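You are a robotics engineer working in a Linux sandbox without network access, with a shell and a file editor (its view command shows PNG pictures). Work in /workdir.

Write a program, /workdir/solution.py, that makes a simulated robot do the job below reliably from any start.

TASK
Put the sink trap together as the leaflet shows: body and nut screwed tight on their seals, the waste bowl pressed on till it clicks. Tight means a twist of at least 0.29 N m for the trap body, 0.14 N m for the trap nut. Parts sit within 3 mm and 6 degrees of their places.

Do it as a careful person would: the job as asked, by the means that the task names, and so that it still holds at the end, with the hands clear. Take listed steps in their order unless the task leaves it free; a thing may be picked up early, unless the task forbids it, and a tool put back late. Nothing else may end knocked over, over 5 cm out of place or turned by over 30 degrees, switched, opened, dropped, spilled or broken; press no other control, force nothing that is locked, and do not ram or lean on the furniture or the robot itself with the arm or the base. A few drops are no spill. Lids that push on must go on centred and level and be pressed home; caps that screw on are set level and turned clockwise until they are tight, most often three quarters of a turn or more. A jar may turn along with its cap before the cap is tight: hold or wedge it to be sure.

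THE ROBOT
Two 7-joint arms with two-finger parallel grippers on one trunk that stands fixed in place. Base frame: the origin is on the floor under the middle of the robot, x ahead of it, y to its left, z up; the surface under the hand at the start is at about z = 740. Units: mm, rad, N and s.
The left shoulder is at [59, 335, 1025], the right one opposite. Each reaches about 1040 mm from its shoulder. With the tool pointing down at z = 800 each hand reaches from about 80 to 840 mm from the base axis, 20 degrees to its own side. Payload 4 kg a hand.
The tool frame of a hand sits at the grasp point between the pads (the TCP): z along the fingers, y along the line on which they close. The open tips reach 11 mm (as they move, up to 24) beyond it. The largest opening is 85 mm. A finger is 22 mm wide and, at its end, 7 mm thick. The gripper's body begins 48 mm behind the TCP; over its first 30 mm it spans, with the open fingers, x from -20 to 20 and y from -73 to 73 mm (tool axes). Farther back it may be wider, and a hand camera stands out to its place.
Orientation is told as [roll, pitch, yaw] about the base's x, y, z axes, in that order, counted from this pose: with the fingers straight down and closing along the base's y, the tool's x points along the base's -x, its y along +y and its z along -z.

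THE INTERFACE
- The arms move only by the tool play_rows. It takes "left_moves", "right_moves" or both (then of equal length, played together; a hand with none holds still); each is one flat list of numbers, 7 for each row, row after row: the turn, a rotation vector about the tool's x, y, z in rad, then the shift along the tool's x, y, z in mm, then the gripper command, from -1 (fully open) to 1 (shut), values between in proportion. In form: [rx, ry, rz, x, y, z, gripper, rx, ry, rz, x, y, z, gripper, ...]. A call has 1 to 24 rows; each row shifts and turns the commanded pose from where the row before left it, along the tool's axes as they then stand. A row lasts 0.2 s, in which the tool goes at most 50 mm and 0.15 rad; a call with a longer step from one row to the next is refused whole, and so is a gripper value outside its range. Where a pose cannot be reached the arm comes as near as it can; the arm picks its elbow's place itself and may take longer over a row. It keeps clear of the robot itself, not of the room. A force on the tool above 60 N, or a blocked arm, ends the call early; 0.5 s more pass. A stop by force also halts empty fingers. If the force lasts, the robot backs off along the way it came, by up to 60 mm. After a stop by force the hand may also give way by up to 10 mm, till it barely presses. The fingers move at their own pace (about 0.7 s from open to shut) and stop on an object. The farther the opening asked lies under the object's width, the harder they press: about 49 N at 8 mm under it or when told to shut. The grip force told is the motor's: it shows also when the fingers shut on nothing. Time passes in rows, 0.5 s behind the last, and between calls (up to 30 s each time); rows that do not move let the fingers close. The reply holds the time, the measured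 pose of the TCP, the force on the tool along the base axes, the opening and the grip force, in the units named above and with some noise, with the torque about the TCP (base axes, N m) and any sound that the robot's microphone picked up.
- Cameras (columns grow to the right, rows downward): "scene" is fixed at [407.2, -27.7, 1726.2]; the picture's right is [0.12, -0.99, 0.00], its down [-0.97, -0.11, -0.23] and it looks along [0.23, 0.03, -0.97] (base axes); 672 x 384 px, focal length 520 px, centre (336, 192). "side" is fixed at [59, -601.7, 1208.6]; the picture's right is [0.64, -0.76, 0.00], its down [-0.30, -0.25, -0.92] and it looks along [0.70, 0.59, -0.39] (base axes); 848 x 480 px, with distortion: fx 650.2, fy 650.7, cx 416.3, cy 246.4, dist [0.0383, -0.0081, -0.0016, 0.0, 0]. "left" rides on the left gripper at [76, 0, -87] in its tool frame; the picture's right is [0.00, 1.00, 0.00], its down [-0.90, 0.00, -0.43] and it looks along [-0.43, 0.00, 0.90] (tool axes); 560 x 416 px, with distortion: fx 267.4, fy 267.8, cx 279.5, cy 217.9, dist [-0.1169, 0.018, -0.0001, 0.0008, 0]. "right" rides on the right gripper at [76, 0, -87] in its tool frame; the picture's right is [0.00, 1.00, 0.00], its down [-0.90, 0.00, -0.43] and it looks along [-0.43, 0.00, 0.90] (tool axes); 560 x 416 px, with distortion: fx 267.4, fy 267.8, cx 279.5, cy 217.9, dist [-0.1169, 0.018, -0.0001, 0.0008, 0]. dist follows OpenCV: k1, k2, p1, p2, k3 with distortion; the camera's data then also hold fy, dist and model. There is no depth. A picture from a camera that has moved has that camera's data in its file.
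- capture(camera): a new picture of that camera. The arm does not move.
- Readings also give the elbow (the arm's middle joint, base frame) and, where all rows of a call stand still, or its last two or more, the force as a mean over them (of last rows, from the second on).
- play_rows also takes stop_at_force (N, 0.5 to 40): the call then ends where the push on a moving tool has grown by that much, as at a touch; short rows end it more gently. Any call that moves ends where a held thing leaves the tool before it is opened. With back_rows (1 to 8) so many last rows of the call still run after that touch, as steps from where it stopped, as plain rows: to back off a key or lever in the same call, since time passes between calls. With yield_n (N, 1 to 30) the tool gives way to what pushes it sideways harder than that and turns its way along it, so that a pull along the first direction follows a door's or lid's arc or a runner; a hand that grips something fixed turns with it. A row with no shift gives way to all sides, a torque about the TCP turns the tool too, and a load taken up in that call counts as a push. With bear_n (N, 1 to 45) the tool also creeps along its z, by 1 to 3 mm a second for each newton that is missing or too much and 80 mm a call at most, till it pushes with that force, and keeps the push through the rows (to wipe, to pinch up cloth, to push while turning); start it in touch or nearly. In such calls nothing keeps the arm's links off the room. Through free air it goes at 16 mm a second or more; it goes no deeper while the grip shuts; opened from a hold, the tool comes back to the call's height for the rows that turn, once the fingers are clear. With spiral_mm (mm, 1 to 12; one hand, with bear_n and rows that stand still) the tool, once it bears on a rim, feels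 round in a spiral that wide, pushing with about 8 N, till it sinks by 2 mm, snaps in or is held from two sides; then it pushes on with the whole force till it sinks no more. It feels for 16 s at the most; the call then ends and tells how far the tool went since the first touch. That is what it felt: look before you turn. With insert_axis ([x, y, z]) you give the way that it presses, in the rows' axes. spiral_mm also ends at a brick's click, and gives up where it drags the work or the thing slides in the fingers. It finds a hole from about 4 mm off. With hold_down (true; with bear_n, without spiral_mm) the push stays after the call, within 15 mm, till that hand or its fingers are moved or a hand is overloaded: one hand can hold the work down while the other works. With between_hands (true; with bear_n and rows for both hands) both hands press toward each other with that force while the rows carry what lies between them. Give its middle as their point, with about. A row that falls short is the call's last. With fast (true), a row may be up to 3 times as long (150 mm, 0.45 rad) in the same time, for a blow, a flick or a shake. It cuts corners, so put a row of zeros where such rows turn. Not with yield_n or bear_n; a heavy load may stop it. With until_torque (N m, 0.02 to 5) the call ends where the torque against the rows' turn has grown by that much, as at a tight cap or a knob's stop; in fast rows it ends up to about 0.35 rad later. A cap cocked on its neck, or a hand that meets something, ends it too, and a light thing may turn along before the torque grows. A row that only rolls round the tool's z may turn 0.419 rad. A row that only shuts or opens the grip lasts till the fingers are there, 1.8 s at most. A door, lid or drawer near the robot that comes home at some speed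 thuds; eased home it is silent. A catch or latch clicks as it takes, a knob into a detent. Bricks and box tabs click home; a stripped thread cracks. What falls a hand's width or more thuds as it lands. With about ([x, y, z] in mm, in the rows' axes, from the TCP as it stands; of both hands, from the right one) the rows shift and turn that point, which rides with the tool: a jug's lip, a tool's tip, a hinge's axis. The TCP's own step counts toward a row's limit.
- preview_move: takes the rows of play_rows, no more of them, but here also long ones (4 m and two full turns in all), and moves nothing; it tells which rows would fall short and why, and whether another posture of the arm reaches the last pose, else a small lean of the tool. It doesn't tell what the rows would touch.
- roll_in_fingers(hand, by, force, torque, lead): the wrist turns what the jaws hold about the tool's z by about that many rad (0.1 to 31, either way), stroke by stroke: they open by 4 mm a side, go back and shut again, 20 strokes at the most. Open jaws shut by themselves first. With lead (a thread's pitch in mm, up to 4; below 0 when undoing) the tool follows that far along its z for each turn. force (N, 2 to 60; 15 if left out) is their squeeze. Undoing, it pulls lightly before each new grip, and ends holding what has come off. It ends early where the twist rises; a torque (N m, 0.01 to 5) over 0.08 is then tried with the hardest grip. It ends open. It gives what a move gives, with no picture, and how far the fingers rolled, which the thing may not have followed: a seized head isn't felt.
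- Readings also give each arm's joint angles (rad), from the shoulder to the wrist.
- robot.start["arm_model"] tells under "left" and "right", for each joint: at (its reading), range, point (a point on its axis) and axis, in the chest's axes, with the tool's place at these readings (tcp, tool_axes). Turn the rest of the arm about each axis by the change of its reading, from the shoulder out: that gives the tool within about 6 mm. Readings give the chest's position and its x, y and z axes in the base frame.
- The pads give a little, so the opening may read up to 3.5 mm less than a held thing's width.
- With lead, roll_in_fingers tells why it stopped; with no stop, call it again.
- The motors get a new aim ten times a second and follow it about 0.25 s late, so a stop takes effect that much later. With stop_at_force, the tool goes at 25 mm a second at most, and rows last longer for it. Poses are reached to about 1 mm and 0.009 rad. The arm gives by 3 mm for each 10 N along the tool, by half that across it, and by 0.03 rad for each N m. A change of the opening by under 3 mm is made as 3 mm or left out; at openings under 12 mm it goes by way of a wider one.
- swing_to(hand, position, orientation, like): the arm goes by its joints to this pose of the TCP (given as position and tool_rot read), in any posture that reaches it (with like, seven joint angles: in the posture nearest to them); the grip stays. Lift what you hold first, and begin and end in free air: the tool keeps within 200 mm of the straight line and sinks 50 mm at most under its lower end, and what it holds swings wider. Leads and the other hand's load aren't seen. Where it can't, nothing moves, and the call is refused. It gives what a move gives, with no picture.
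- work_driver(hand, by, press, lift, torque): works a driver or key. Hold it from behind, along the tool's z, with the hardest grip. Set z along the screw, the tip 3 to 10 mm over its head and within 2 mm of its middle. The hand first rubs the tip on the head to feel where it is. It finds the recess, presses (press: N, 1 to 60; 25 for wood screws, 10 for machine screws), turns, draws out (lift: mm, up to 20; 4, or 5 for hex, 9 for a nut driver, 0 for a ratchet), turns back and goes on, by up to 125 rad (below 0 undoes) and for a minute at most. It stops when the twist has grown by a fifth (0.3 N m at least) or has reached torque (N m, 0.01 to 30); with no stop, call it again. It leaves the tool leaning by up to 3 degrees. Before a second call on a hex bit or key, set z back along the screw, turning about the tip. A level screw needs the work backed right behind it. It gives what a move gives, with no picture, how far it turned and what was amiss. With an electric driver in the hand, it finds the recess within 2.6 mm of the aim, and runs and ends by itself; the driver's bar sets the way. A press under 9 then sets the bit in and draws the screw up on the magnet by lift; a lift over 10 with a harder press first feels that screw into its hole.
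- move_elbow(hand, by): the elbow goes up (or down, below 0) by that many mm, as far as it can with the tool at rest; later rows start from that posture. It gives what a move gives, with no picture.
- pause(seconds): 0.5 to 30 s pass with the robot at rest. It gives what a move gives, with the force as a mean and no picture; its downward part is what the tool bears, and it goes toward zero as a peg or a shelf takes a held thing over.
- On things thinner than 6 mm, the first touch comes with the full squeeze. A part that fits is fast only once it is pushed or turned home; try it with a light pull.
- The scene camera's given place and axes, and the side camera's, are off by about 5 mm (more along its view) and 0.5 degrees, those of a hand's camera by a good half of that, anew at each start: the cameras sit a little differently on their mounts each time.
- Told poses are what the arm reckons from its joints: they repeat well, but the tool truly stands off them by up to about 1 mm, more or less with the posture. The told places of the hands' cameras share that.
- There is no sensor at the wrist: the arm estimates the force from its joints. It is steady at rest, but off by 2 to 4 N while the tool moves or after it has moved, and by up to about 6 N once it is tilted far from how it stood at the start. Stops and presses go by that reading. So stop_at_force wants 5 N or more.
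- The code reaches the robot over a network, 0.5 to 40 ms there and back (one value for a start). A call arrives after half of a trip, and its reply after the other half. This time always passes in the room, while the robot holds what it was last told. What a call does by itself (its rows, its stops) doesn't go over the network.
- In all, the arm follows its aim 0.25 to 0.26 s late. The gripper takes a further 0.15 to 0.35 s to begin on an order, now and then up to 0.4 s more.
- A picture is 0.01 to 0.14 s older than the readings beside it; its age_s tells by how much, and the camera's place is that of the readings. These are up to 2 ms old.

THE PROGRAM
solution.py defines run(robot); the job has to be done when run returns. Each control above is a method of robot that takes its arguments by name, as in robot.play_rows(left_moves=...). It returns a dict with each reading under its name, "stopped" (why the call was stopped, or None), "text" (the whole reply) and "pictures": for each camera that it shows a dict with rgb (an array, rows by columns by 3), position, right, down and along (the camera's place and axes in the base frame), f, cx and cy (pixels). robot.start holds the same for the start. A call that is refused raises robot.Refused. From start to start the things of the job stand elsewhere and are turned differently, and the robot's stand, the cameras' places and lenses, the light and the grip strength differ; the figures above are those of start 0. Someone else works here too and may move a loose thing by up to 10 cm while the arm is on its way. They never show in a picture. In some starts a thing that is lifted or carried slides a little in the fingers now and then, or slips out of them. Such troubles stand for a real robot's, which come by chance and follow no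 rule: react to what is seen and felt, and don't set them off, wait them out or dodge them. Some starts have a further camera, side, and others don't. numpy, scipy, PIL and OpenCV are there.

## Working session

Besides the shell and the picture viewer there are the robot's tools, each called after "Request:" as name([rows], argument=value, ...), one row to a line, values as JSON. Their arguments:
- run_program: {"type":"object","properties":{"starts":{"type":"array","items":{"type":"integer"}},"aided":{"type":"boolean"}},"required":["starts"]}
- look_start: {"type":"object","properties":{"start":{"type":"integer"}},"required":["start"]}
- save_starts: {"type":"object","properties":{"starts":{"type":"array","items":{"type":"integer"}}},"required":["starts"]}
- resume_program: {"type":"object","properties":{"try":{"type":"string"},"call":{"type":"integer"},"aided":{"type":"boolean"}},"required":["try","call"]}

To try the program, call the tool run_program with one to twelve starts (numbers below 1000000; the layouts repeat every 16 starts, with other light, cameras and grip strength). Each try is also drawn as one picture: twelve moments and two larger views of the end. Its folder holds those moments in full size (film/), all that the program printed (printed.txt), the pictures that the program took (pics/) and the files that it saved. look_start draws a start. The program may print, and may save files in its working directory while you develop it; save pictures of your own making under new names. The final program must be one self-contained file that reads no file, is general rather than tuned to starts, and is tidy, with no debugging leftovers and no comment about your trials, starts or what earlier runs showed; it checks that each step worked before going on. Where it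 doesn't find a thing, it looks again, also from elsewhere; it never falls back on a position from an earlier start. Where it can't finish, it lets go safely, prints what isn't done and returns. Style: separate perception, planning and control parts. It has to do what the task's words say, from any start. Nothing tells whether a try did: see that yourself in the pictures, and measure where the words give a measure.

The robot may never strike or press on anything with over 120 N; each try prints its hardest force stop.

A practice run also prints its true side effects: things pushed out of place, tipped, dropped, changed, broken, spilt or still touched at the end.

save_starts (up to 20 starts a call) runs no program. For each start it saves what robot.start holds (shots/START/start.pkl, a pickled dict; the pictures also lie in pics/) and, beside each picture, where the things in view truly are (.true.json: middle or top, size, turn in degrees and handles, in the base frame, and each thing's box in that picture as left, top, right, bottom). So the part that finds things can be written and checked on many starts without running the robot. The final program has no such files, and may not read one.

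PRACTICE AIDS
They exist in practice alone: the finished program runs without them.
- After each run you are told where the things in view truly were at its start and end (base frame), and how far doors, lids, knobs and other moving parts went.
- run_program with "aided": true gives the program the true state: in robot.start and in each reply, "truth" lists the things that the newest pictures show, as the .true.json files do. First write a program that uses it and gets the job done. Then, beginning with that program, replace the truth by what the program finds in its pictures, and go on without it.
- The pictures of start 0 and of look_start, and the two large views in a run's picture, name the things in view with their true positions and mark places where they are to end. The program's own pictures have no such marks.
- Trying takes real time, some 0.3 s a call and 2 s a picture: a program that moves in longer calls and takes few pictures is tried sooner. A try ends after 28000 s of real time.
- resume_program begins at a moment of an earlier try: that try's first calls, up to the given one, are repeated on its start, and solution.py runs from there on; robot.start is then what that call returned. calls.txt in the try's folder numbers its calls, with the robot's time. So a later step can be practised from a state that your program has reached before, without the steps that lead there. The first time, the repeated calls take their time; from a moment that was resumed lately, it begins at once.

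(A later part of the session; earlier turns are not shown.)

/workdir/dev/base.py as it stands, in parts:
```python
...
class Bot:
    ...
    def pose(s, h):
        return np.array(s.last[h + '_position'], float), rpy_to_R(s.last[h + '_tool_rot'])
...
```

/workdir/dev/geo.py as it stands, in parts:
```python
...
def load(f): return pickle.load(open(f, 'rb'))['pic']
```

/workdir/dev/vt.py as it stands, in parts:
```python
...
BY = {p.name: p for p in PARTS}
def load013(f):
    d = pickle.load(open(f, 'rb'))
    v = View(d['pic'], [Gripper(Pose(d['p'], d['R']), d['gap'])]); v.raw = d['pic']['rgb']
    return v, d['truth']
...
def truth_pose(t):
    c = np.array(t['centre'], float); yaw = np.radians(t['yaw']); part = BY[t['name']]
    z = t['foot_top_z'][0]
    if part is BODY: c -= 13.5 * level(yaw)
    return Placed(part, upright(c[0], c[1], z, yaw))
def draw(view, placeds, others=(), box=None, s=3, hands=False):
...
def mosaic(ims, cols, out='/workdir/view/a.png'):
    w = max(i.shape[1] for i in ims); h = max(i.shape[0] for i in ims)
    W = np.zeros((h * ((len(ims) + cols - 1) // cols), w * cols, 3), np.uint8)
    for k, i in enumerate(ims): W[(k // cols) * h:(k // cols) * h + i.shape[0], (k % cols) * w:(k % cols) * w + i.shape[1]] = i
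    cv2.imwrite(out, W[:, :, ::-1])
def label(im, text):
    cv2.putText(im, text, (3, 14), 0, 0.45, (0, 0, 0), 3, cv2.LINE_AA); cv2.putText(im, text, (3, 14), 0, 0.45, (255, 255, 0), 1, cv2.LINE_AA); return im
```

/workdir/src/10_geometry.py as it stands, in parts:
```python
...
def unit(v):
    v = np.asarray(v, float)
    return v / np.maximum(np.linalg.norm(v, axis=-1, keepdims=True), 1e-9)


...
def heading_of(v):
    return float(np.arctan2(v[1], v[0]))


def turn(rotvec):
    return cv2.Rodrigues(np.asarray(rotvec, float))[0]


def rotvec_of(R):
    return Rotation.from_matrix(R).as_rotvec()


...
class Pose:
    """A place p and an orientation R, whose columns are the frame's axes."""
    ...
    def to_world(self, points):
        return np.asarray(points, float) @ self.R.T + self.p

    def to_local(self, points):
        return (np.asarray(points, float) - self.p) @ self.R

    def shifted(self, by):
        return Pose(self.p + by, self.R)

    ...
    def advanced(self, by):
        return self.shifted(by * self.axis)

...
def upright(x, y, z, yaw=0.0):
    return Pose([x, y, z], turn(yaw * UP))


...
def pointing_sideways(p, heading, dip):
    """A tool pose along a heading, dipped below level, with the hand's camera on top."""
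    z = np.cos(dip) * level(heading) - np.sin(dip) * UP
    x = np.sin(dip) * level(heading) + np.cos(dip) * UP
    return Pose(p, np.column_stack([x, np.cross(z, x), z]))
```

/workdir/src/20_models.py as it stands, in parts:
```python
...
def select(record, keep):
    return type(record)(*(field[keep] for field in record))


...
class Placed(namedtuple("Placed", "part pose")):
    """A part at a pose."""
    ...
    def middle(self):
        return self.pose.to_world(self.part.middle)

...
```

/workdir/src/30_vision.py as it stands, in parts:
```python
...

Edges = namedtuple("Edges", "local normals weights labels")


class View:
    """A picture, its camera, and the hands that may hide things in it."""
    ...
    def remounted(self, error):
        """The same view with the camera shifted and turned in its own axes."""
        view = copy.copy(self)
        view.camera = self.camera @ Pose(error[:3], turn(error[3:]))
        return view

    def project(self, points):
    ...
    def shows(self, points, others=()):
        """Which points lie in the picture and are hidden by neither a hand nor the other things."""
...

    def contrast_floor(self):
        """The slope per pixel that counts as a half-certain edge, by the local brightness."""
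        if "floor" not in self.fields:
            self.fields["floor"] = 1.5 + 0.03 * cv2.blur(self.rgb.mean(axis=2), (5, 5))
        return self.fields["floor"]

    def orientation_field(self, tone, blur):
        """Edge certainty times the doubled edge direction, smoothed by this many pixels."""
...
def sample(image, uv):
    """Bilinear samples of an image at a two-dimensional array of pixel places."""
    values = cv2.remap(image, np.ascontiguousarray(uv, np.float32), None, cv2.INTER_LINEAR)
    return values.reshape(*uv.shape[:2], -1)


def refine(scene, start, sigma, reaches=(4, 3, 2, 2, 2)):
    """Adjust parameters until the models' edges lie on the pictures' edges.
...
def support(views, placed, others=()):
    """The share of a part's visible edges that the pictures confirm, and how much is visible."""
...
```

View /workdir/view/a.png

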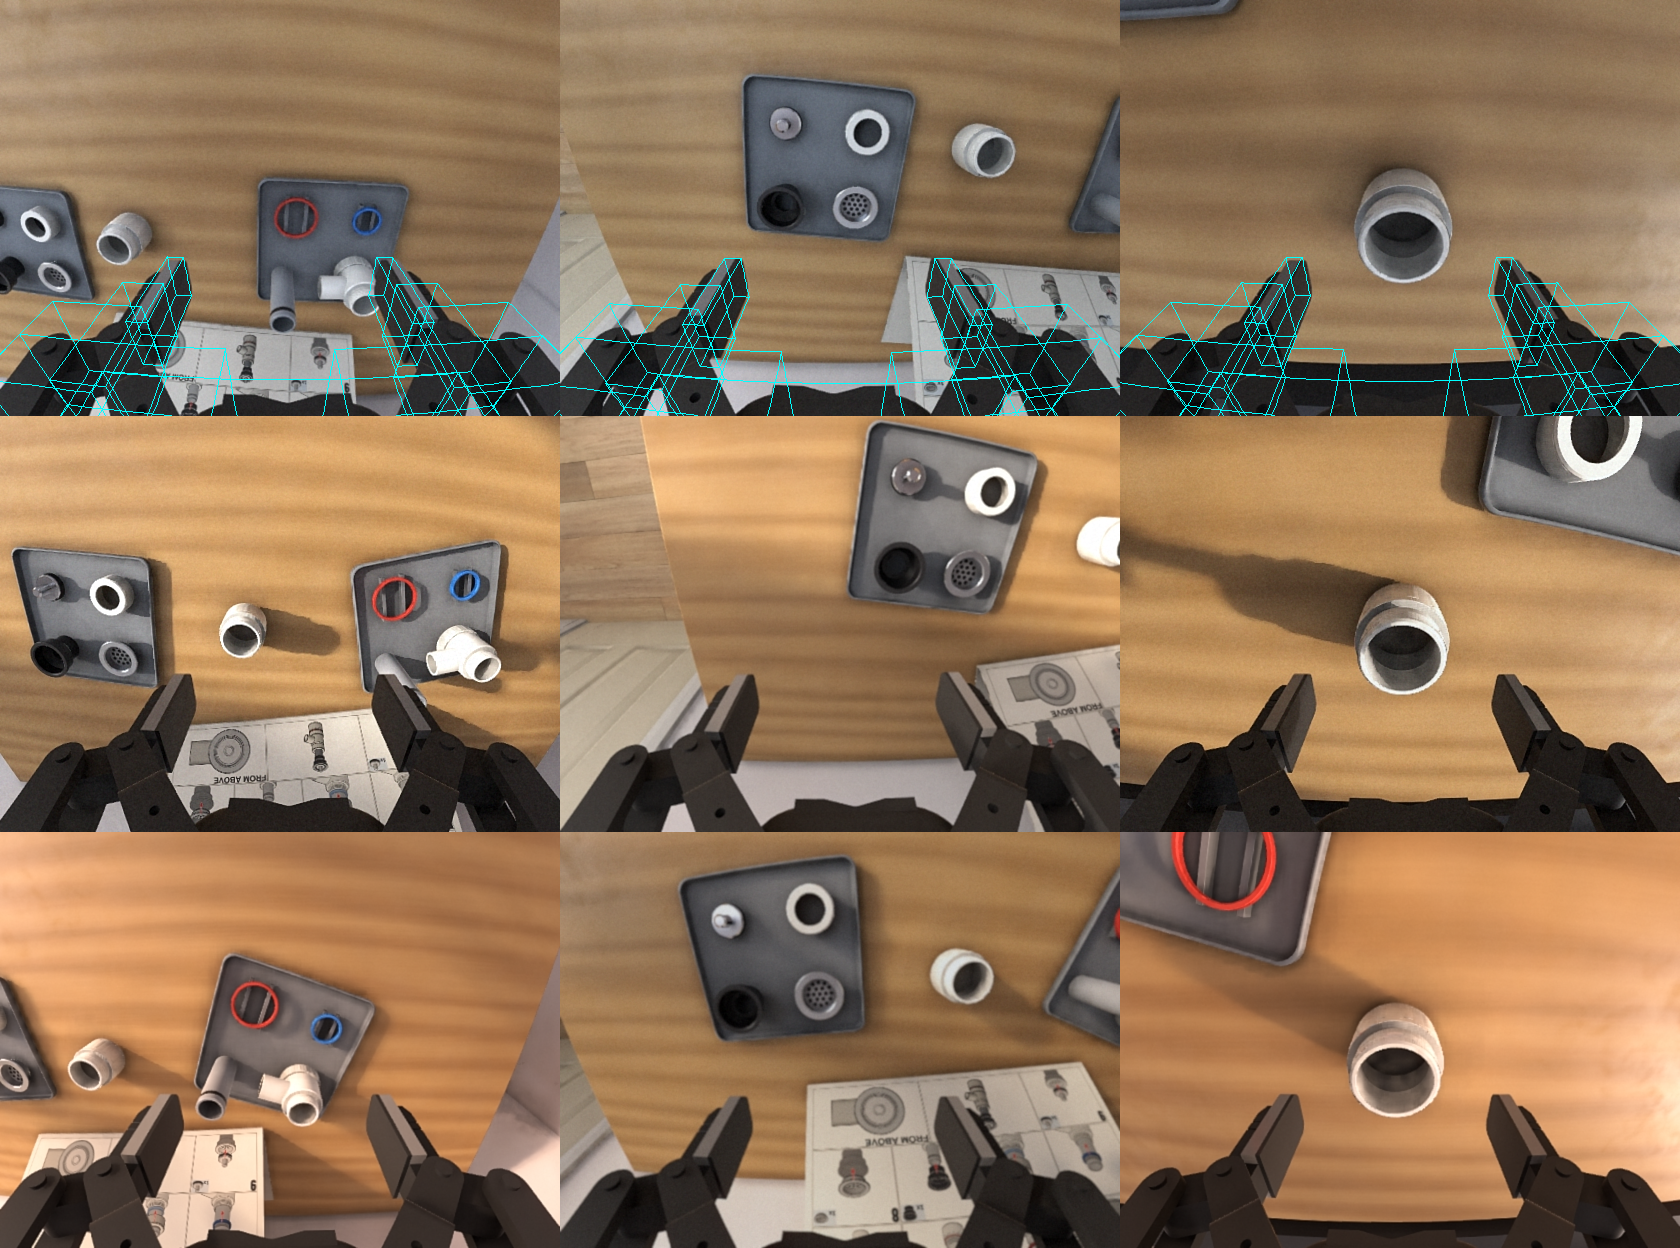

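```bash
cd /workdir; python3 - <<'EOF'
s = open('src/30_vision.py').read()
s = s.replace('''    def contrast_floor(self):''', '''    def likeness(self, tone):
        """How well each pixel matches a tone, with the table's wood as the reference for the light."""
        if "balanced" not in self.fields:
            pixels = self.rgb[::4, ::4].reshape(-1, 3)
            r, g, b = pixels.T
            wood = (r > 1.08 * g) & (r < 1.8 * g) & (g > 1.12 * b)
            light = np.median(pixels[wood], axis=0) / WOOD if wood.mean() > 0.05 else 2 * pixels.mean(axis=0)
            self.fields["balanced"] = self.rgb / light.astype(np.float32)
        if ("likeness", tone) not in self.fields:
            r, g, b = cv2.split(self.fields["balanced"] + 0.02)
            red, blue, bright = np.log(r / g), np.log(b / g), (r + g + b) / 3
            neutral = ramp(blue - red, -0.5, -0.35) * ramp(blue - red, 0.6, 0.4)
            self.fields["likeness", tone] = {
                "red": ramp(red + 0.5 * blue, 0.25, 0.5),
                "blue": ramp(blue - red, 0.3, 0.6),
                "black": ramp(bright, 0.3, 0.2),
                "white": neutral * ramp(bright, 0.33, 0.55),
                "grey": neutral * ramp(bright, 0.12, 0.25) * ramp(bright, 1.0, 0.7),
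                "steel": neutral * ramp(bright, 0.12, 0.25)}[tone].astype(np.float32)
        return self.fields["likeness", tone]

    def contrast_floor(self):''')
s = s.replace('''Edges = namedtuple("Edges", "local normals weights labels")
''', '''WOOD = np.array([0.66, 0.52, 0.355])

Edges = namedtuple("Edges", "local normals weights labels")


def ramp(value, zero, one):
    return np.clip((value - zero) / (one - zero), 0, 1)
''')
s += '''
def tone_match(views, placed, others=()):
    """How well the visible surface of a placed part matches the part's tone."""
    skin, values = placed.skin, [0.0]
    for view in views:
        points = skin[view.shows(skin, [placed, *others])]
        if len(points):
            values.extend(sample(view.likeness(placed.part.tone), view.project(points)[None]).ravel())
    return float(np.mean(values))


def scan(views, placed, shifts, others=(), blur=1.2, stride=1):
    """How well the pictures' edges run along the part's, for each of many shifts of the part."""
    score, total = np.zeros(len(shifts)), 10.0 / stride
    for view in views:
        edges = select(view.edges(placed, others), slice(None, None, stride))
        if len(edges.local):
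            uv = view.project(placed.pose.to_world(edges.local) + shifts[:, None])
            nx, ny = edges.normals.T
            wanted = np.column_stack([nx * nx - ny * ny, 2 * nx * ny]) * edges.weights[:, None]
            score += np.einsum("spk,pk->s", sample(view.orientation_field(placed.part.tone, blur), uv), wanted)
            total += edges.weights.sum()
    return score / total


def grid(*spans, step):
    """Shifts on a grid, each span being a vector that reaches from the middle to one end."""
    shifts = np.zeros((1, 3))
    for span in np.array(spans, float):
        count = int(round(np.linalg.norm(span) / step))
        line = np.outer(np.arange(-count, count + 1) / max(count, 1), span)
        shifts = (shifts[:, None] + line).reshape(-1, 3)
    return shifts

'''
open('src/30_vision.py', 'w').write(s)
EOF
cat > src/35_find.py <<'EOF'

# ======================================================================================
# Perception: finding and measuring parts
# ======================================================================================

Sighting = namedtuple("Sighting", "placed score")


def best_spout_turn(views, placed, others=()):
    """The part turned about its axis so that its spout fits the pictures best."""
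    def turned(angle):
        return Placed(placed.part, placed.pose.turned(angle * placed.pose.axis))

    def fit(angle):
        return scan(views, turned(angle), np.zeros((1, 3)), others)[0]

    rough = max(np.linspace(-np.pi, np.pi, 48, endpoint=False), key=fit)
    return turned(rough)


def measure(views, guess, others=(), lift=3.0, slack=0.5, reaches=(4, 3, 2, 2)):
    """Fit a resting part: free on its support, within lift of its height, each camera within slack."""
    def placed_at(x):
        return Placed(guess.part, guess.pose.turned(x[3] * guess.pose.axis).shifted(x[:3]))

    def scene(x):
        return [(view.remounted([*x[4 + 3 * i:7 + 3 * i], 0, 0, 0]), placed_at(x), others)
                for i, view in enumerate(views)]

    spin = 0.2 if guess.part.has_spout else 1e-4
    x, _ = refine(scene, np.zeros(4 + 3 * len(views)), [4, 4, lift, spin] + [slack] * 3 * len(views), reaches)
    fitted = [view for view, _, _ in scene(x)]
    placed = placed_at(x)
    edges, _ = support(fitted, placed, others)
    return Sighting(placed, edges * ramp(tone_match(fitted, placed, others), 0.15, 0.55))


def search(views, model, bounds, others=(), keep=4, cell=20.0):
    """Sightings of a part that rests like the model anywhere within bounds (x0, x1, y0, y1)."""
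    shifts = grid([cell, 0, 0], [0, cell, 0], step=2.0)
    probes = model.skin[::max(1, len(model.skin) // 40)] - model.pose.p * [1, 1, 0]
    peaks = []
    for x in np.arange(bounds[0] + cell, bounds[1] + cell, 2 * cell):
        for y in np.arange(bounds[2] + cell, bounds[3] + cell, 2 * cell):
            placed = Placed(model.part, Pose([x, y, model.pose.p[2]], model.pose.R))
            seeing = [view for view in views if view.shows(placed.middle[None])[0]]
            seeing = sorted(seeing, key=lambda view: np.linalg.norm(view.camera.p - placed.middle))[:2]
            if not seeing:
                continue
            tones = np.mean([sample(view.likeness(model.part.tone),
                                    view.project(probes + [x, y, 0] + shifts[:, None])).mean(axis=(1, 2))
                             for view in seeing], axis=0)
            likely = tones > 0.3
            if likely.any():
                scores = scan(seeing, placed, shifts[likely], others, blur=1.5, stride=2) * ramp(tones[likely], 0.1, 0.6)
                best = np.argmax(scores)
                peaks.append((scores[best], Placed(model.part, placed.pose.shifted(shifts[likely][best])), seeing))
    sightings = []
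    for _, placed, seeing in sorted(peaks, key=lambda peak: -peak[0]):
        if len(sightings) == keep:
            break
        if all(np.linalg.norm(placed.middle - s.placed.middle) > 12 for s in sightings):
            if placed.part.has_spout:
                placed = best_spout_turn(seeing, placed, others)
            sightings.append(measure(seeing, placed, others, slack=2.0))
    return sorted(sightings, key=lambda s: -s.score)

EOF
cat > dev/t4.py <<'EOF'
exec(open('/workdir/dev/vt.py').read())
for st in (3, 0, 7, 9, 11, 15):
    V = []; T = {}
    for n in ('sv_left1', 'sv_right1'):
        v, t = load013(f'/workdir/runs/013_start{st}/{n}.pkl'); V.append(v); T.update(t)
    for part in PARTS:
        t0 = time.time()
        z = 740 if part is CUP else 752 if 'seal' in part.name else 744
        S = search(V, Placed(part, upright(0, 0, z)), (400, 840, -500, 500))
        def who(p):
            d = {n: np.linalg.norm((truth_pose(t).pose.p - p.pose.p)[:2]) for n, t in T.items() if n in BY}; n = min(d, key=d.get)
            return f'{n.split()[-1]}({d[n]:.0f})'
        print(st, f'{part.name:15s} {time.time() - t0:.1f}s', (S[0].placed.pose.p - truth_pose(T[part.name]).pose.p).round(1) if S else '', ' '.join(f'{s.score:.2f}:{who(s.placed)}' for s in S), round(np.degrees(heading_of(S[0].placed.pose.R[:, 0])) - T[part.name]['yaw']) if part is BODY else '')
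EOF
python3 dev/t4.py
```

```text
3 trap cup        0.8s [-1.4 -3.7 -2.3] 0.58:cup(4) 0.48:body(12) 0.32:cup(21) 0.31:nut(20) 
3 cup seal        0.3s [1.2 0.5 0.1] 0.91:seal(1) 
3 trap body       2.0s [ 1.1 -0.5 -0.2] 0.75:body(1) 0.33:cup(22) 0.33:cup(4) 0.20:nut(25) 0
3 dip pipe        0.7s [ 1.8 -0.8 -1.7] 0.77:pipe(2) 0.46:body(15) 0.33:seal(14) 0.30:nut(39) 
3 pipe seal       0.4s [1.1 0.3 0.3] 0.88:seal(1) 
3 trap nut        0.6s [-1.1 -3.7 -2.3] 0.84:nut(4) 0.47:body(22) 0.39:cup(25) 0.37:cup(22) 
3 waste bowl      0.4s [-1.7 -4.2 -1.2] 0.57:bowl(5) 0.12:seal(5) 0.09:body(27) 0.06:nut(6) 
3 waste strainer  0.7s [-2.  -5.6  0.9] 0.68:strainer(6) 0.60:body(22) 0.57:seal(2) 0.49:nut(7) 
3 waste stopper   0.6s [123.  557.1   0.2] 0.55:body(33) 0.54:strainer(3) 0.48:pipe(55) 0.44:nut(7) 
0 trap cup        0.6s [-1.5 -2.3 -1.5] 0.84:cup(3) 0.45:body(9) 0.37:strainer(15) 0.36:nut(10) 
0 cup seal        0.3s [-1.6 -0.5  0.7] 0.92:seal(2) 
0 trap body       1.6s [-1.   0.4 -0.3] 0.75:body(1) 0.35:cup(19) 0.25:nut(10) 0.22:strainer(22) 0
0 dip pipe        0.6s [-0.7 -1.1 -0.1] 0.72:pipe(1) 0.46:body(16) 0.43:seal(16) 0.34:nut(11) 
0 pipe seal       0.4s [-1.5 -0.5  0.6] 0.90:seal(2) 
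0 trap nut        0.5s [-1.8 -1.4 -3.2] 0.91:nut(2) 0.54:strainer(4) 0.49:body(22) 0.36:cup(16) 
0 waste bowl      0.3s [-2.5 -0.3 -0.5] 0.65:bowl(3) 0.06:seal(7) 0.00:bowl(131) 0.00:bowl(143) 
0 waste strainer  0.6s [-1.2 -1.1 -2.7] 0.82:strainer(2) 0.57:body(22) 0.41:seal(3) 0.37:nut(3) 
0 waste stopper   0.5s [-1.7 -0.2 -1.4] 0.62:stopper(2) 0.55:body(34) 0.50:seal(4) 0.35:nut(3) 
7 trap cup        0.6s [-0.9 -3.3  1.2] 0.75:cup(3) 0.50:body(14) 0.26:nut(13) 0.24:stopper(44) 
7 cup seal        0.3s [-0.7 -2.4  3. ] 0.92:seal(2) 
7 trap body       1.7s [ 1.  -3.2  1.8] 0.73:body(3) 0.32:nut(2) 0.29:cup(14) 0.26:nut(16) 0
7 dip pipe        0.6s [ 0.5 -3.8  1.2] 0.69:pipe(4) 0.41:seal(17) 0.41:body(16) 0.26:nut(26) 
7 pipe seal       0.4s [ 0.2 -2.6  1. ] 0.86:seal(3) 
7 trap nut        0.6s [-1.  -2.8 -0.8] 0.83:nut(3) 0.43:body(27) 0.31:cup(28) 0.30:strainer(4) 
7 waste bowl      0.4s [-1.3 -3.4  0.6] 0.67:bowl(4) 0.40:seal(11) 0.33:bowl(12) 0.09:nut(8) 
7 waste strainer  0.6s [-1.1 -3.3  0.9] 0.77:strainer(4) 0.47:body(33) 0.39:nut(5) 0.29:seal(7) 
7 waste stopper   0.6s [-0.9 -2.8  1.2] 0.66:stopper(3) 0.63:strainer(3) 0.56:body(42) 0.35:nut(5) 
9 trap cup        0.7s [-0.6  1.1 -2.3] 0.73:cup(1) 0.42:body(8) 0.27:nut(18) 0.24:seal(15) 
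9 cup seal        0.3s [ 0.4  1.5 -1.3] 0.94:seal(2) 
9 trap body       1.8s [ 0.4  1.2 -2.7] 0.72:body(1) 0.26:seal(18) 0.21:nut(26) 0.16:cup(18) 0
9 dip pipe        0.7s [-0.7  0.9 -2. ] 0.77:pipe(1) 0.44:cup(34) 0.38:seal(10) 0.36:seal(26) 
9 pipe seal       0.4s [ 0.2  1.  -1.4] 0.93:seal(1) 
9 trap nut        0.6s [-2.6  1.2 -2.8] 0.82:nut(3) 0.41:body(21) 0.34:pipe(27) 0.32:cup(12) 
9 waste bowl      0.4s [-2.1  1.7 -2.7] 0.64:bowl(3) 0.21:body(29) 0.14:body(144) 0.08:seal(5) 
9 waste strainer  0.7s [-3.3  0.8 -1.2] 0.71:strainer(3) 0.61:seal(2) 0.43:nut(2) 0.39:body(21) 
9 waste stopper   0.6s [-1.2  0.8 -0.1] 0.65:stopper(1) 0.58:strainer(4) 0.58:pipe(33) 0.47:nut(13) 
11 trap cup        0.6s [-1.4  0.1 -2.1] 0.80:cup(1) 0.49:body(11) 0.34:nut(16) 0.17:strainer(21) 
11 cup seal        0.3s [-2.7  1.4 -0.1] 0.90:seal(3) 
11 trap body       1.8s [-3.5  1.9 -0.3] 0.73:body(4) 0.33:cup(25) 0.31:cup(4) 0.17:nut(20) 0
11 dip pipe        0.6s [-117.8  122.     0.6] 0.41:seal(28) 0.39:body(24) 0.34:seal(36) 0.31:nut(32) 
11 pipe seal       0.4s [-3.2  1.7  0.7] 0.84:seal(4) 
11 trap nut        0.5s [-1.2 -0.7 -2.9] 0.87:nut(1) 0.49:strainer(1) 0.46:body(29) 0.31:cup(18) 
11 waste bowl      0.4s [-3.6 -0.9 -1.1] 0.65:bowl(4) 0.27:bowl(13) 0.06:nut(7) 0.04:seal(8) 
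11 waste strainer  0.6s [-2.7 -2.2  0.3] 0.75:strainer(3) 0.62:seal(3) 0.54:body(27) 0.42:nut(5) 
11 waste stopper   0.5s [-2.3 -0.5 -0.9] 0.74:stopper(2) 0.57:strainer(1) 0.52:body(43) 0.43:nut(8) 
15 trap cup        0.8s [0.3 2.8 0.8] 0.75:cup(3) 0.53:body(15) 0.43:strainer(7) 0.37:nut(8) 
15 cup seal        0.3s [-3.3 -4.8  1.2] 0.87:seal(6) 
15 trap body       1.9s [-3.1 -3.6  0.5] 0.73:body(5) 0.30:nut(3) 0.30:cup(8) 0.27:strainer(12) 1
15 dip pipe        0.7s [-1.6 -6.  -1.2] 0.61:pipe(6) 0.44:body(16) 0.36:seal(22) 0.29:nut(13) 
15 pipe seal       0.4s [-3.3 -3.7  0.5] 0.91:seal(5) 0.04:seal(319) 
15 trap nut        0.6s [-0.1  2.7 -1.2] 0.90:nut(3) 0.44:cup(19) 0.43:strainer(3) 0.41:body(29) 
15 waste bowl      0.4s [ 0.6  3.4 -0.3] 0.54:bowl(3) 0.22:bowl(14) 0.10:seal(11) 0.05:nut(11) 
15 waste strainer  0.7s [ 0.1  3.1 -0.8] 0.74:strainer(3) 0.48:cup(18) 0.40:seal(8) 0.40:nut(6) 
15 waste stopper   0.6s [ 1.   3.6 -0. ] 0.62:stopper(4) 0.48:body(40) 0.36:cup(23) 0.31:nut(0) 
```

```bash
cd /workdir; cat > dev/t5.py <<'EOF'
exec(open('/workdir/dev/vt.py').read())
cams = pickle.load(open('/workdir/dev/cams.pkl', 'rb'))
ims = []
for st, h, part in ((3, 'right', STOPPER), (11, 'left', PIPE)):
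    for k in (0, 1, 2):
        v, T = load013(f'/workdir/runs/013_start{st}/sv_{h}{k}.pkl'); v = v.remounted(cams[st, h]); p = truth_pose(T[part.name])
        s = measure([v], p); ims.append(label(draw(v, [s.placed], s=300), f'{s.score:.2f} {tone_match([v], s.placed):.2f}'))
mosaic(ims, 6)
for k in range(9):
    d = pickle.load(open(f'/workdir/runs/013_start3/cal_left{k}.pkl', 'rb')); print(k, d['p'], Rotation.from_matrix(d['R'] @ FINGERS_DOWN).as_euler('xyz'))
for st in (3, 0, 7, 9, 11, 15):
    for h in ('left', 'right'):
        V = [load013(f'/workdir/runs/013_start{st}/cal_{h}{k}.pkl') for k in range(9)]; c = truth_pose(V[0][1]['trap cup']).pose.p; V = [v for v, _ in V]
        line = f'{st} {h:5s}'
        for use in (range(9), (0, 1, 2, 3), (1, 3, 5, 7), (2, 3, 4, 6, 8)):
            W = [V[k] for k in use]; G = [measure([v], Placed(CUP, upright(*c)), lift=4, reaches=(8, 6, 4, 3, 2)).placed for v in W]
            def scene(x): return [(v.remounted(x[:6]), Placed(CUP, upright(c[0] + x[6], c[1] + x[7], 740).shifted(x[8 + 3 * i:11 + 3 * i])), ()) for i, v in enumerate(W)]
            x, sp = refine(scene, np.zeros(8 + 3 * len(W)), [2] * 3 + [.004] * 3 + [3, 3] + [0.2] * 3 * len(W), (10, 8, 6, 4, 3, 2, 2))
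            g = V[0].hands[0].pose; P = g.to_world([0, 0, 30.])
            a, b = V[0].remounted(x[:6]).camera, V[0].remounted(cams[st, h]).camera
            line += f' | {g.to_local(a.to_world(b.to_local(P))) - [0, 0, 30]} {x[6:8]}'
        print(line)
EOF
python3 dev/t5.py
```

```text
0 [420.3   0.1 830. ] [-0.  0.  0.]
1 [496.6   0.3 830.1] [-0.  0.  0.]
2 [419.8  -0.5 830.5] [-0.    0.    1.57]
3 [419.3  -0.7 830. ] [0.   0.   3.14]
4 [344.3   0.5 830.2] [0.   0.   3.14]
5 [359.6  89.7 920.3] [-0.01 -0.   -3.14]
6 [480.4  89.1 921.3] [-0.01  0.    1.57]
7 [479.5 -90.  919.4] [ 0.    0.01 -0.  ]
8 [479.3  90.9 920. ] [-0. -0.  0.]
3 left  | [ 0.33 -0.02 -0.62] [-0.4  -0.34] | [ 0.37 -0.09 -0.74] [-0.42 -0.34] | [ 0.26 -0.14 -0.55] [-0.38 -0.35] | [ 0.28 -0.06 -0.69] [-0.49 -0.26]
3 right | [-0.1   0.63 -0.39] [0.02 0.18] | [-0.02  0.67 -0.44] [0.   0.27] | [ 0.06  0.48 -0.39] [0.   0.15] | [-0.28  0.57 -0.32] [-0.13  0.23]
0 left  | [ 0.12 -0.13 -0.32] [-0.21 -0.32] | [ 0.1  -0.14 -0.41] [-0.16 -0.26] | [ 0.2  -0.1  -0.54] [-0.18 -0.33] | [ 0.07 -0.06 -0.33] [-0.25 -0.34]
0 right | [ 0.12  0.96 -0.15] [-0.01  1.15] | [ 0.06  1.   -0.08] [0.01 1.19] | [ 0.02  0.91 -0.07] [-0.04  1.17] | [ 0.3   1.01 -0.17] [0.13 1.23]
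7 left  | [ 0.05  0.04 -0.32] [ 0.51 -0.12] | [ 0.14  0.01 -0.43] [ 0.44 -0.12] | [ 0.16 -0.2  -0.22] [ 0.53 -0.06] | [-0.02  0.08 -0.24] [ 0.44 -0.12]
7 right | [-0.93  0.98  0.95] [-0.31 -1.29] | [-0.82  0.96  0.89] [-0.3  -1.22] | [-0.75  0.92  0.81] [-0.35 -1.28] | [-0.94  0.97  1.02] [-0.28 -1.26]
9 left  | [ 0.02 -0.02 -0.2 ] [ 0.06 -0.25] | [-0.05 -0.09 -0.05] [ 0.18 -0.17] | [ 0.05 -0.1  -0.13] [ 0.03 -0.2 ] | [-0.05 -0.   -0.13] [ 0.06 -0.27]
9 right | [-0.29 -0.75 -0.8 ] [ 0.18 -0.57] | [-0.3  -0.55 -0.83] [ 0.38 -0.57] | [-0.25 -0.67 -1.09] [ 0.11 -0.57] | [-0.4  -0.6  -0.67] [ 0.24 -0.65]
11 left  | [-0.31  0.19 -0.05] [-0.   -0.09] | [-0.32  0.12 -0.  ] [ 0.02 -0.06] | [-0.38  0.21  0.07] [-0.03 -0.33] | [-0.25  0.21 -0.22] [ 0.04 -0.05]
11 right | [-0.7  -0.38 -0.08] [ 0.94 -1.25] | [-0.55 -0.41 -0.27] [ 0.98 -1.34] | [-0.45 -0.66 -0.3 ] [ 0.83 -1.22] | [-0.9  -0.36 -0.01] [ 0.87 -1.33]
15 left  | [ 0.05  0.14 -0.02] [-1.44 -0.27] | [ 0.07  0.08 -0.06] [-1.39 -0.24] | [ 0.05  0.08 -0.05] [-1.44 -0.28] | [-0.1   0.2   0.03] [-1.54 -0.28]
15 right | [-1.04  0.44 -0.54] [-0.07  0.  ] | [-1.    0.72 -0.28] [-0.1   0.09] | [-0.98 -0.03 -0.64] [-0.23 -0.45] | [-1.38  1.13 -0.45] [0.35 0.29]
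```

View /workdir/view/a.png

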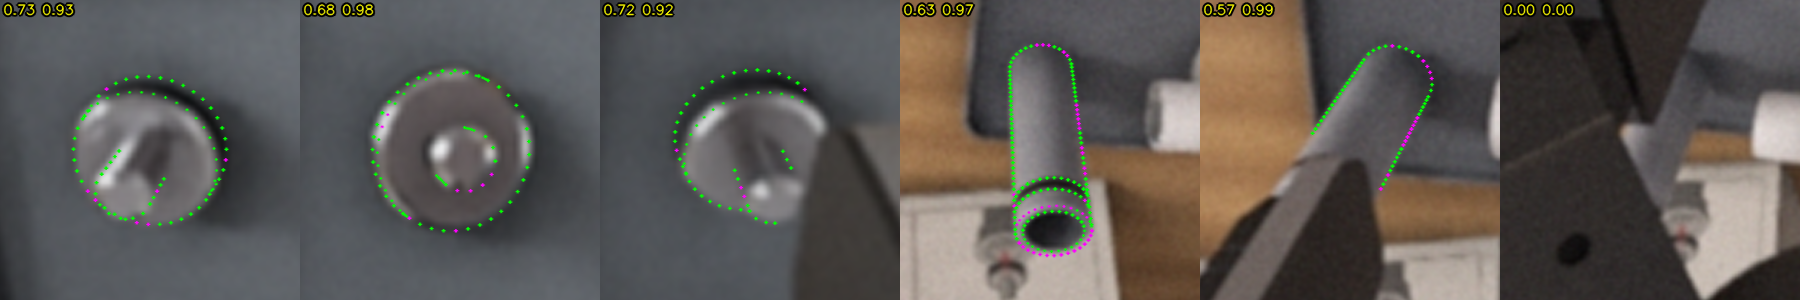

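```bash
cd /workdir; cat dev/e11.py dev/e15.py dev/e19.py; sed -n 1,40p dev/e13.py; grep -n "joint\|^\[" runs/021_start5/printed.txt | head; ls runs/029_start5/pics | head -5; cat runs/029_start5/pics/$(ls runs/029_start5/pics | grep json | head -1) | head -c 900
```

```text
def run(robot):
    b = Bot(robot)
    h = 'left'
    go(b, 'right', [450, -300, 950], down(0))
    c = cen(b, 'trap cup')
    go(b, h, [c[0], c[1], 860], down(0)); go(b, h, [c[0], c[1], 785], tol=0.8); b.set_grip(h, 1)
    go(b, h, [c[0], c[1], 810]); glide(b, h, [420, 0, 810]); go(b, h, [420, 0, 788], tol=0.4); go(b, h, [420, 0, 784.5]); b.set_grip(h, grip_cmd(70))
    w = b.pose(h)[0][:2]
    go(b, h, [420, 0, 785], down(1.57), tol=0.4); b.set_grip(h, grip_cmd(56)); w[0] = b.pose(h)[0][0]; b.set_grip(h, grip_cmd(70))
    go(b, h, [420, 0, 850], down(0)); b.snap(h, 'a0'); b.tr('trap cup'); print('w', w)
    c = cen(b, 'cup seal'); go(b, h, [c[0], c[1], 850])
    off = pick_ring(b, h, 'cup seal', 57.3, 765.5); print('off', off)
    glide(b, h, [c[0], c[1], 825]); glide(b, h, [w[0], w[1], 825], down(0)); glide(b, h, [w[0] + off[0], w[1], 800 + off[2]]); b.snap(h, 'a1'); b.tr('cup seal', 'trap cup'); b.say(h)
    for k in range(7):
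        glide(b, h, [w[0] + off[0], w[1], 798.5 - 1.5 * k + off[2]]); b.say(h); b.snap(h, f'b{k}'); b.tr('cup seal')
    b.set_grip(h, grip_cmd(66)); go(b, h, [w[0], w[1], 825]); b.snap(h, 'a3'); b.tr('cup seal', 'trap cup')
def run(robot):
    b = Bot(robot)
    h = 'left'; v = 'right'
    def st(tag):
        r = b.last; t = b.truth
        print(tag, r[h + '_position'], r[h + '_tool_rot'], r[h + '_wrist_force'], r[h + '_wrist_torque'], '|', r[v + '_wrist_torque'], 'cup', t['trap cup']['centre'], t['trap cup']['yaw'], 'rel', rel(b, 'trap body', 'trap cup'), (r['stopped'] or '')[:80], extra(r)[:200])
    look(b, h)
    b.sync(h); lift(b, h, 8); go(b, h, [420, 0, 866], down(0.6 + 1.17)); go(b, h, [420, 0, 861.5])
    b.set_grip(h, grip_cmd(56)); go(b, h, [420, 0, 880]); go(b, h, [420, 0, 880], down(1.57)); look(b, h, 'trap body', 'trap cup')
    c = cen(b, 'trap cup'); go(b, h, [c[0], c[1], 863], tol=0.5); b.set_grip(h, 1)
    dip = np.radians(27); R = vise_R(np.pi / 2, dip)
    p = np.array([c[0], c[1], 764]) - 5 * R[:, 2]
    rep = b.note(robot.swing_to(hand=v, position=list(p - 150 * R[:, 2]), orientation=list(R_to_rpy(R)))); b.sync(v); print(rep['text'])
    b.snap(v, 'v0')
    for d in (80, 40, 20, 10, 0):
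        go(b, v, p - d * R[:, 2], R, step=15); brief(b, v, d)
    b.snap(v, 'v1'); b.snap(h, 'v2')
    b.set_grip(v, 1); st('vise'); b.snap(v, 'v3'); b.snap('scene', 'v4')
    print(b.last['text'])
def run(robot):
    b = Bot(robot)
    h = 'left'; v = 'right'; w = np.array([420.1, -0.4])
    look(b, h); b.set_grip(h, grip_cmd(33.5)); go(b, h, [w[0], w[1], 942], tol=0.5)
    for z in (939, 936, 933, 930, 927, 923, 918, 910, 900, 890, 885, 882, 879, 876, 873):
        b.move(h, [w[0], w[1], z], step=3, quiet=True); brief(b, h); b.tr('pipe seal')
    lift(b, h, 12); b.set_grip(h, grip_cmd(48)); go(b, h, [w[0], w[1], 950]); b.snap(h, 'a3'); b.snap(v, 'a4'); b.tr('pipe seal', 'dip pipe', 'trap cup')
def run(robot):
    b = Bot(robot)
    h = 'left'
    def st(tag):
        brief(b, h, tag); look(b, h); t = b.truth
        print('      j', b.last['left_joint angles'], 'body', t['trap body']['yaw'], t['trap body']['foot_top_z'], 'cup', t['trap cup']['centre'], t['trap cup']['yaw'], 'rel', rel(b, 'trap body', 'trap cup'), 'seal', t['cup seal']['foot_top_z'])
    look(b, h)
    for s in range(5):
        z = b.truth['trap body']['foot_top_z'][1] + 9
        b.set_grip(h, grip_cmd(56)); b.sync(h); lift(b, h, 20)
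        roll(b, h, -(4.2 - b.last['left_tool_rot'][2])); st('back')
        a = list(body_axis(b))
        go(b, h, a + [z + 20], down(4.2)); go(b, h, a + [z], tol=0.6); b.set_grip(h, 1)
        b.play(h, still(b, h, 6), bear_n=15); st('grip')
        for k in range(2):
            roll(b, h, 1.8, per=0.2, bear_n=15); st('turn')
        b.play(h, [[0, 0, 0, 0, 0, -4, 1]])
12:left_joint angles: [1.173, 0.695, 0.709, 1.646, -0.52, 1.0, 1.283]
20:right_joint angles: [-0.867, 1.243, -0.97, 2.089, -0.372, 0.433, 2.176]
39:left_joint angles: [1.173, 0.695, 0.709, 1.646, -0.52, 1.0, 1.281]
48:right_joint angles: [-0.564, 1.531, -1.038, 2.059, -0.36, 0.026, 2.168]
50:right joints allow a turn about the tool's z of: [6.283, -2.618]
442_left.json
442_left.png
445_right.json
445_right.png
454_right.json
{"position": [420.5, 91.2, 897.6], "right": [-1.0, -0.0017, -0.0008], "down": [-0.0001, 0.4753, -0.8798], "along": [0.0019, -0.8798, -0.4753], "f": 267.4, "cx": 279.5, "cy": 217.9, "fy": 267.8, "dist": [-0.1169, 0.018, -0.0001, 0.0008, 0], "model": "radial", "age_s": 0.08}
```

```bash
cd /workdir; cat > dev/ik.py <<'EOF'
exec(open('/workdir/dev/vt.py').read())
from scipy.optimize import least_squares
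S = pickle.load(open('/workdir/shots/5/start.pkl', 'rb')); M = S['arm_model']
chest = np.array(S['chest position'])
def fk(h, q, pts=False):
    m = M[h]; J = m['joints'] if 'joints' in m else m['joint']
    T = Pose(); P = []
    for j, a in zip(J, q):
        P.append(T.to_world(j['point']) + chest)
        R = turn(unit(j['axis']) * (a - j['at'])); T = T @ Pose(np.array(j['point']) - R @ j['point'], R)
    out = (T @ Pose(m['tcp'], np.array(m['tool_axes']).T)).shifted(chest)
    return (out, P) if pts else out
def ik(h, pose, q0, j3=None):
    J = M[h]['joints']
    def f(q):
        T = fk(h, q); return np.r_[(T.p - pose.p), 200 * rotvec_of(T.R @ pose.R.T), 0.5 * (q - q0), 0 if j3 is None else 200 * (q[2] - j3)]
    r = least_squares(f, q0); return r.x, np.linalg.norm(r.fun[:6])
if __name__ == '__main__':
    print([ (j['range']) for j in M['right']['joints']], [ (j['range']) for j in M['left']['joints']])
    print(fk('right', S['right_joint angles']).p, S['right_position'], fk('right', S['right_joint angles']).R.round(2))
    q0 = np.array([-0.564, 1.531, -1.038, 2.059, -0.36, 0.026, 2.168])
    for name, pose in (('cupvise', pointing_sideways([420, 0, 765], np.pi / 2, np.radians(27)).advanced(-5)), ('watch', pointing_sideways([420, -115, 830], np.pi / 2, 0.15)), ('pre', pointing_sideways([420, 0, 765], np.pi / 2, np.radians(27)).advanced(-100)), ('far', pointing_sideways([420, -170, 900], np.pi / 2, 0.3))):
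        for j3 in (-0.4, -0.7, -1.0, -1.3, -1.6):
            q, e = ik('right', pose, q0, j3); print(name, q, round(e, 1), fk('right', q, True)[1][3].round())
EOF
python3 dev/ik.py; grep -n "^\[" runs/026_start5/printed.txt | head -3
```

```text
2:[-0.82, 1.239, -0.646, 2.0, -0.885, 1.016, 2.793] [325.8, 623.9, 1165.8]
10:[-0.712, 1.777, -1.044, 1.974, -0.667, 0.37, 2.693] [367.1, 605.9, 944.1]
11:[-0.236, 0.6, -0.696, 1.696, 0.435, 1.009, 2.531]Traceback (most recent call last):
  File "/workdir/dev/ik.py", line 19, in <module>
    print([ (j['range']) for j in M['right']['joints']], [ (j['range']) for j in M['left']['joints']])
                                  ~~~~~~~~~~^^^^^^^^^^
KeyError: 'joints'
```

```bash
cd /workdir; python3 -c "
import pickle
S = pickle.load(open('/workdir/shots/5/start.pkl', 'rb')); print(S.keys()); print(S['arm_model']['right']); print(S['arm_model'].keys())"
```

```text
dict_keys(['stopped', 'text', 't', 'left_position', 'left_tool_rot', 'left_wrist_force', 'left_wrist_torque', 'left_finger_gap', 'left_grip_force', 'left_joint angles', 'left_elbow', 'right_position', 'right_tool_rot', 'right_wrist_force', 'right_wrist_torque', 'right_finger_gap', 'right_grip_force', 'right_joint angles', 'right_elbow', 'chest position', 'chest axes', 'pictures', 'arm_model'])
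{'at': [-0.28938, 0.52953, -0.86673, 1.5146, 0.41225, 1.28753, 2.51659], 'range': [[-3.05433, 3.05433], [-2.19911, 2.19911], [-3.05433, 3.05433], [0.03491, 2.53073], [-3.05433, 3.05433], [-2.04204, 2.04204], [-3.05433, 3.05433]], 'point': [[60.0, -330.0, -128.4], [58.5, -335.2, 0.0], [158.5, -371.6, 181.6], [257.5, -396.8, 365.6], [417.0, -274.4, 310.1], [499.4, -214.8, 280.6], [499.5, -214.4, 113.2]], 'axis': [[0.0, 0.0, 1.0], [0.2853, 0.9584, 0.0], [-0.4842, 0.1441, -0.863], [-0.4458, 0.8081, 0.3851], [-0.7789, -0.5621, 0.278], [-0.5852, 0.8109, 0.0002], [-0.0011, -0.0011, 1.0]], 'slides': [False, False, False, False, False, False, False], 'tcp': [499.7, -214.3, -28.9], 'tool_axes': [[-1.0, -0.0001, -0.0011], [-0.0001, 1.0, 0.0011], [0.0011, 0.0011, -1.0]]}
dict_keys(['left', 'right'])
```

```bash
cd /workdir; python3 - <<'EOF'
s = open('dev/ik.py').read()
s = s.replace("J = m['joints'] if 'joints' in m else m['joint']", "J = [dict(at=a, point=p, axis=x) for a, p, x in zip(m['at'], m['point'], m['axis'])]").replace("    J = M[h]['joints']\n", "").replace("    print([ (j['range']) for j in M['right']['joints']], [ (j['range']) for j in M['left']['joints']])\n", "")
open('dev/ik.py', 'w').write(s)
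EOF
python3 dev/ik.py
```

```text
[ 499.54 -214.43  996.03] [499.8, -214.1, 995.9] [[-1. -0.  0.]
 [-0.  1.  0.]
 [-0.  0. -1.]]
cupvise [-0.16  1.15 -0.4   2.08 -1.64  0.74  3.22] 0.0 [ 437. -398. 1199.]
cupvise [-0.37  1.28 -0.7   2.07 -1.56  0.43  3.24] 0.0 [ 433. -481. 1149.]
cupvise [-0.54  1.49 -1.    2.06 -1.16  0.07  2.96] 0.1 [ 415. -553. 1063.]
cupvise [-0.66  1.78 -1.3   2.06 -1.56 -0.35  3.48] 0.0 [ 381. -590.  944.]
cupvise [-0.68  2.09 -1.6   2.06 -1.45 -0.77  3.51] 0.0 [ 339. -572.  822.]
watch [-0.55  1.24 -0.4   2.01 -1.15  1.04  3.06] 0.0 [ 395. -543. 1165.]
watch [-0.76  1.37 -0.7   2.01 -0.9   0.76  2.85] 0.0 [ 354. -618. 1112.]
watch [-0.94  1.59 -1.    2.   -0.36  0.54  2.35] 0.0 [ 303. -674. 1023.]
watch [-1.05  1.88 -1.3   2.    0.5   0.56  1.53] 0.0 [ 251. -685.  904.]
watch [-1.08  2.18 -1.6   2.    1.02  0.84  1.06] 0.0 [ 215. -643.  790.]
pre [-0.39  1.03 -0.4   2.12 -1.31  0.78  3.01] 0.0 [ 389. -472. 1245.]
pre [-0.59  1.15 -0.7   2.11 -1.09  0.51  2.84] 0.0 [ 373. -549. 1202.]
pre [-0.76  1.35 -1.    2.1  -0.36  0.26  2.16] 0.0 [ 350. -618. 1124.]
pre [-0.87  1.62 -1.3   2.1   7.24  0.4  -5.38] 0.1 [ 323. -658. 1009.]
pre [-0.9   1.93 -1.6   2.1   1.35  0.78  0.58] 0.0 [ 298. -646.  881.]
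far [-0.65  0.92 -0.4   2.06 -1.01  1.08  2.79] 0.0 [ 322. -535. 1282.]
far [-0.84  1.03 -0.7   2.05 -0.82  0.88  2.6 ] 0.0 [ 294. -601. 1246.]
far [-1.    1.21 -1.    2.05 -0.47  0.69  2.26] 0.0 [ 264. -665. 1178.]
far [-1.11  1.47 -1.3   2.04  3.28 -0.61 -1.49] 0.0 [ 238. -708. 1075.]
far [-1.13  1.77 -1.6   2.04  0.73  0.78  1.07] 0.0 [ 226. -709.  949.]
```

```bash
cd /workdir; cat > dev/t6.py <<'EOF'
exec(open('/workdir/dev/vt.py').read())
ims = []
for st in range(16):
    S = pickle.load(open(f'/workdir/shots/{st}/start.pkl', 'rb'))
    X, Y = np.meshgrid(np.arange(1200, -100, -4.), np.arange(950, -950, -4.), indexing='ij')
    P = np.dstack([X, Y, 0 * X + 740]); im = np.zeros(X.shape + (3,), np.uint8)
    for c in ('left', 'right', 'side', 'scene'):
        if c not in S['pictures']: continue
        v = View(S['pictures'][c]); loc = v.camera.to_local(P); uv = v.project(P).astype(np.float32)
        ok = (loc[..., 2] > 10) & (uv[..., 0] > 0) & (uv[..., 1] > 0) & (uv[..., 0] < v.rgb.shape[1]) & (uv[..., 1] < (v.rgb.shape[0] if c in ('side', 'scene') else 255))
        im[ok] = cv2.remap(S['pictures'][c]['rgb'], uv, None, cv2.INTER_LINEAR)[ok]
    for x, y in ((420, 0), (300, 700), (300, -700), (420, 450), (420, -450)): cv2.circle(im, (int((950 - y) / 4), int((1200 - x) / 4)), 4, (0, 255, 0), -1)
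    ims.append(label(im, str(st)))
mosaic(ims, 4)
EOF
python3 dev/t6.py
```

```text
(no output)
```

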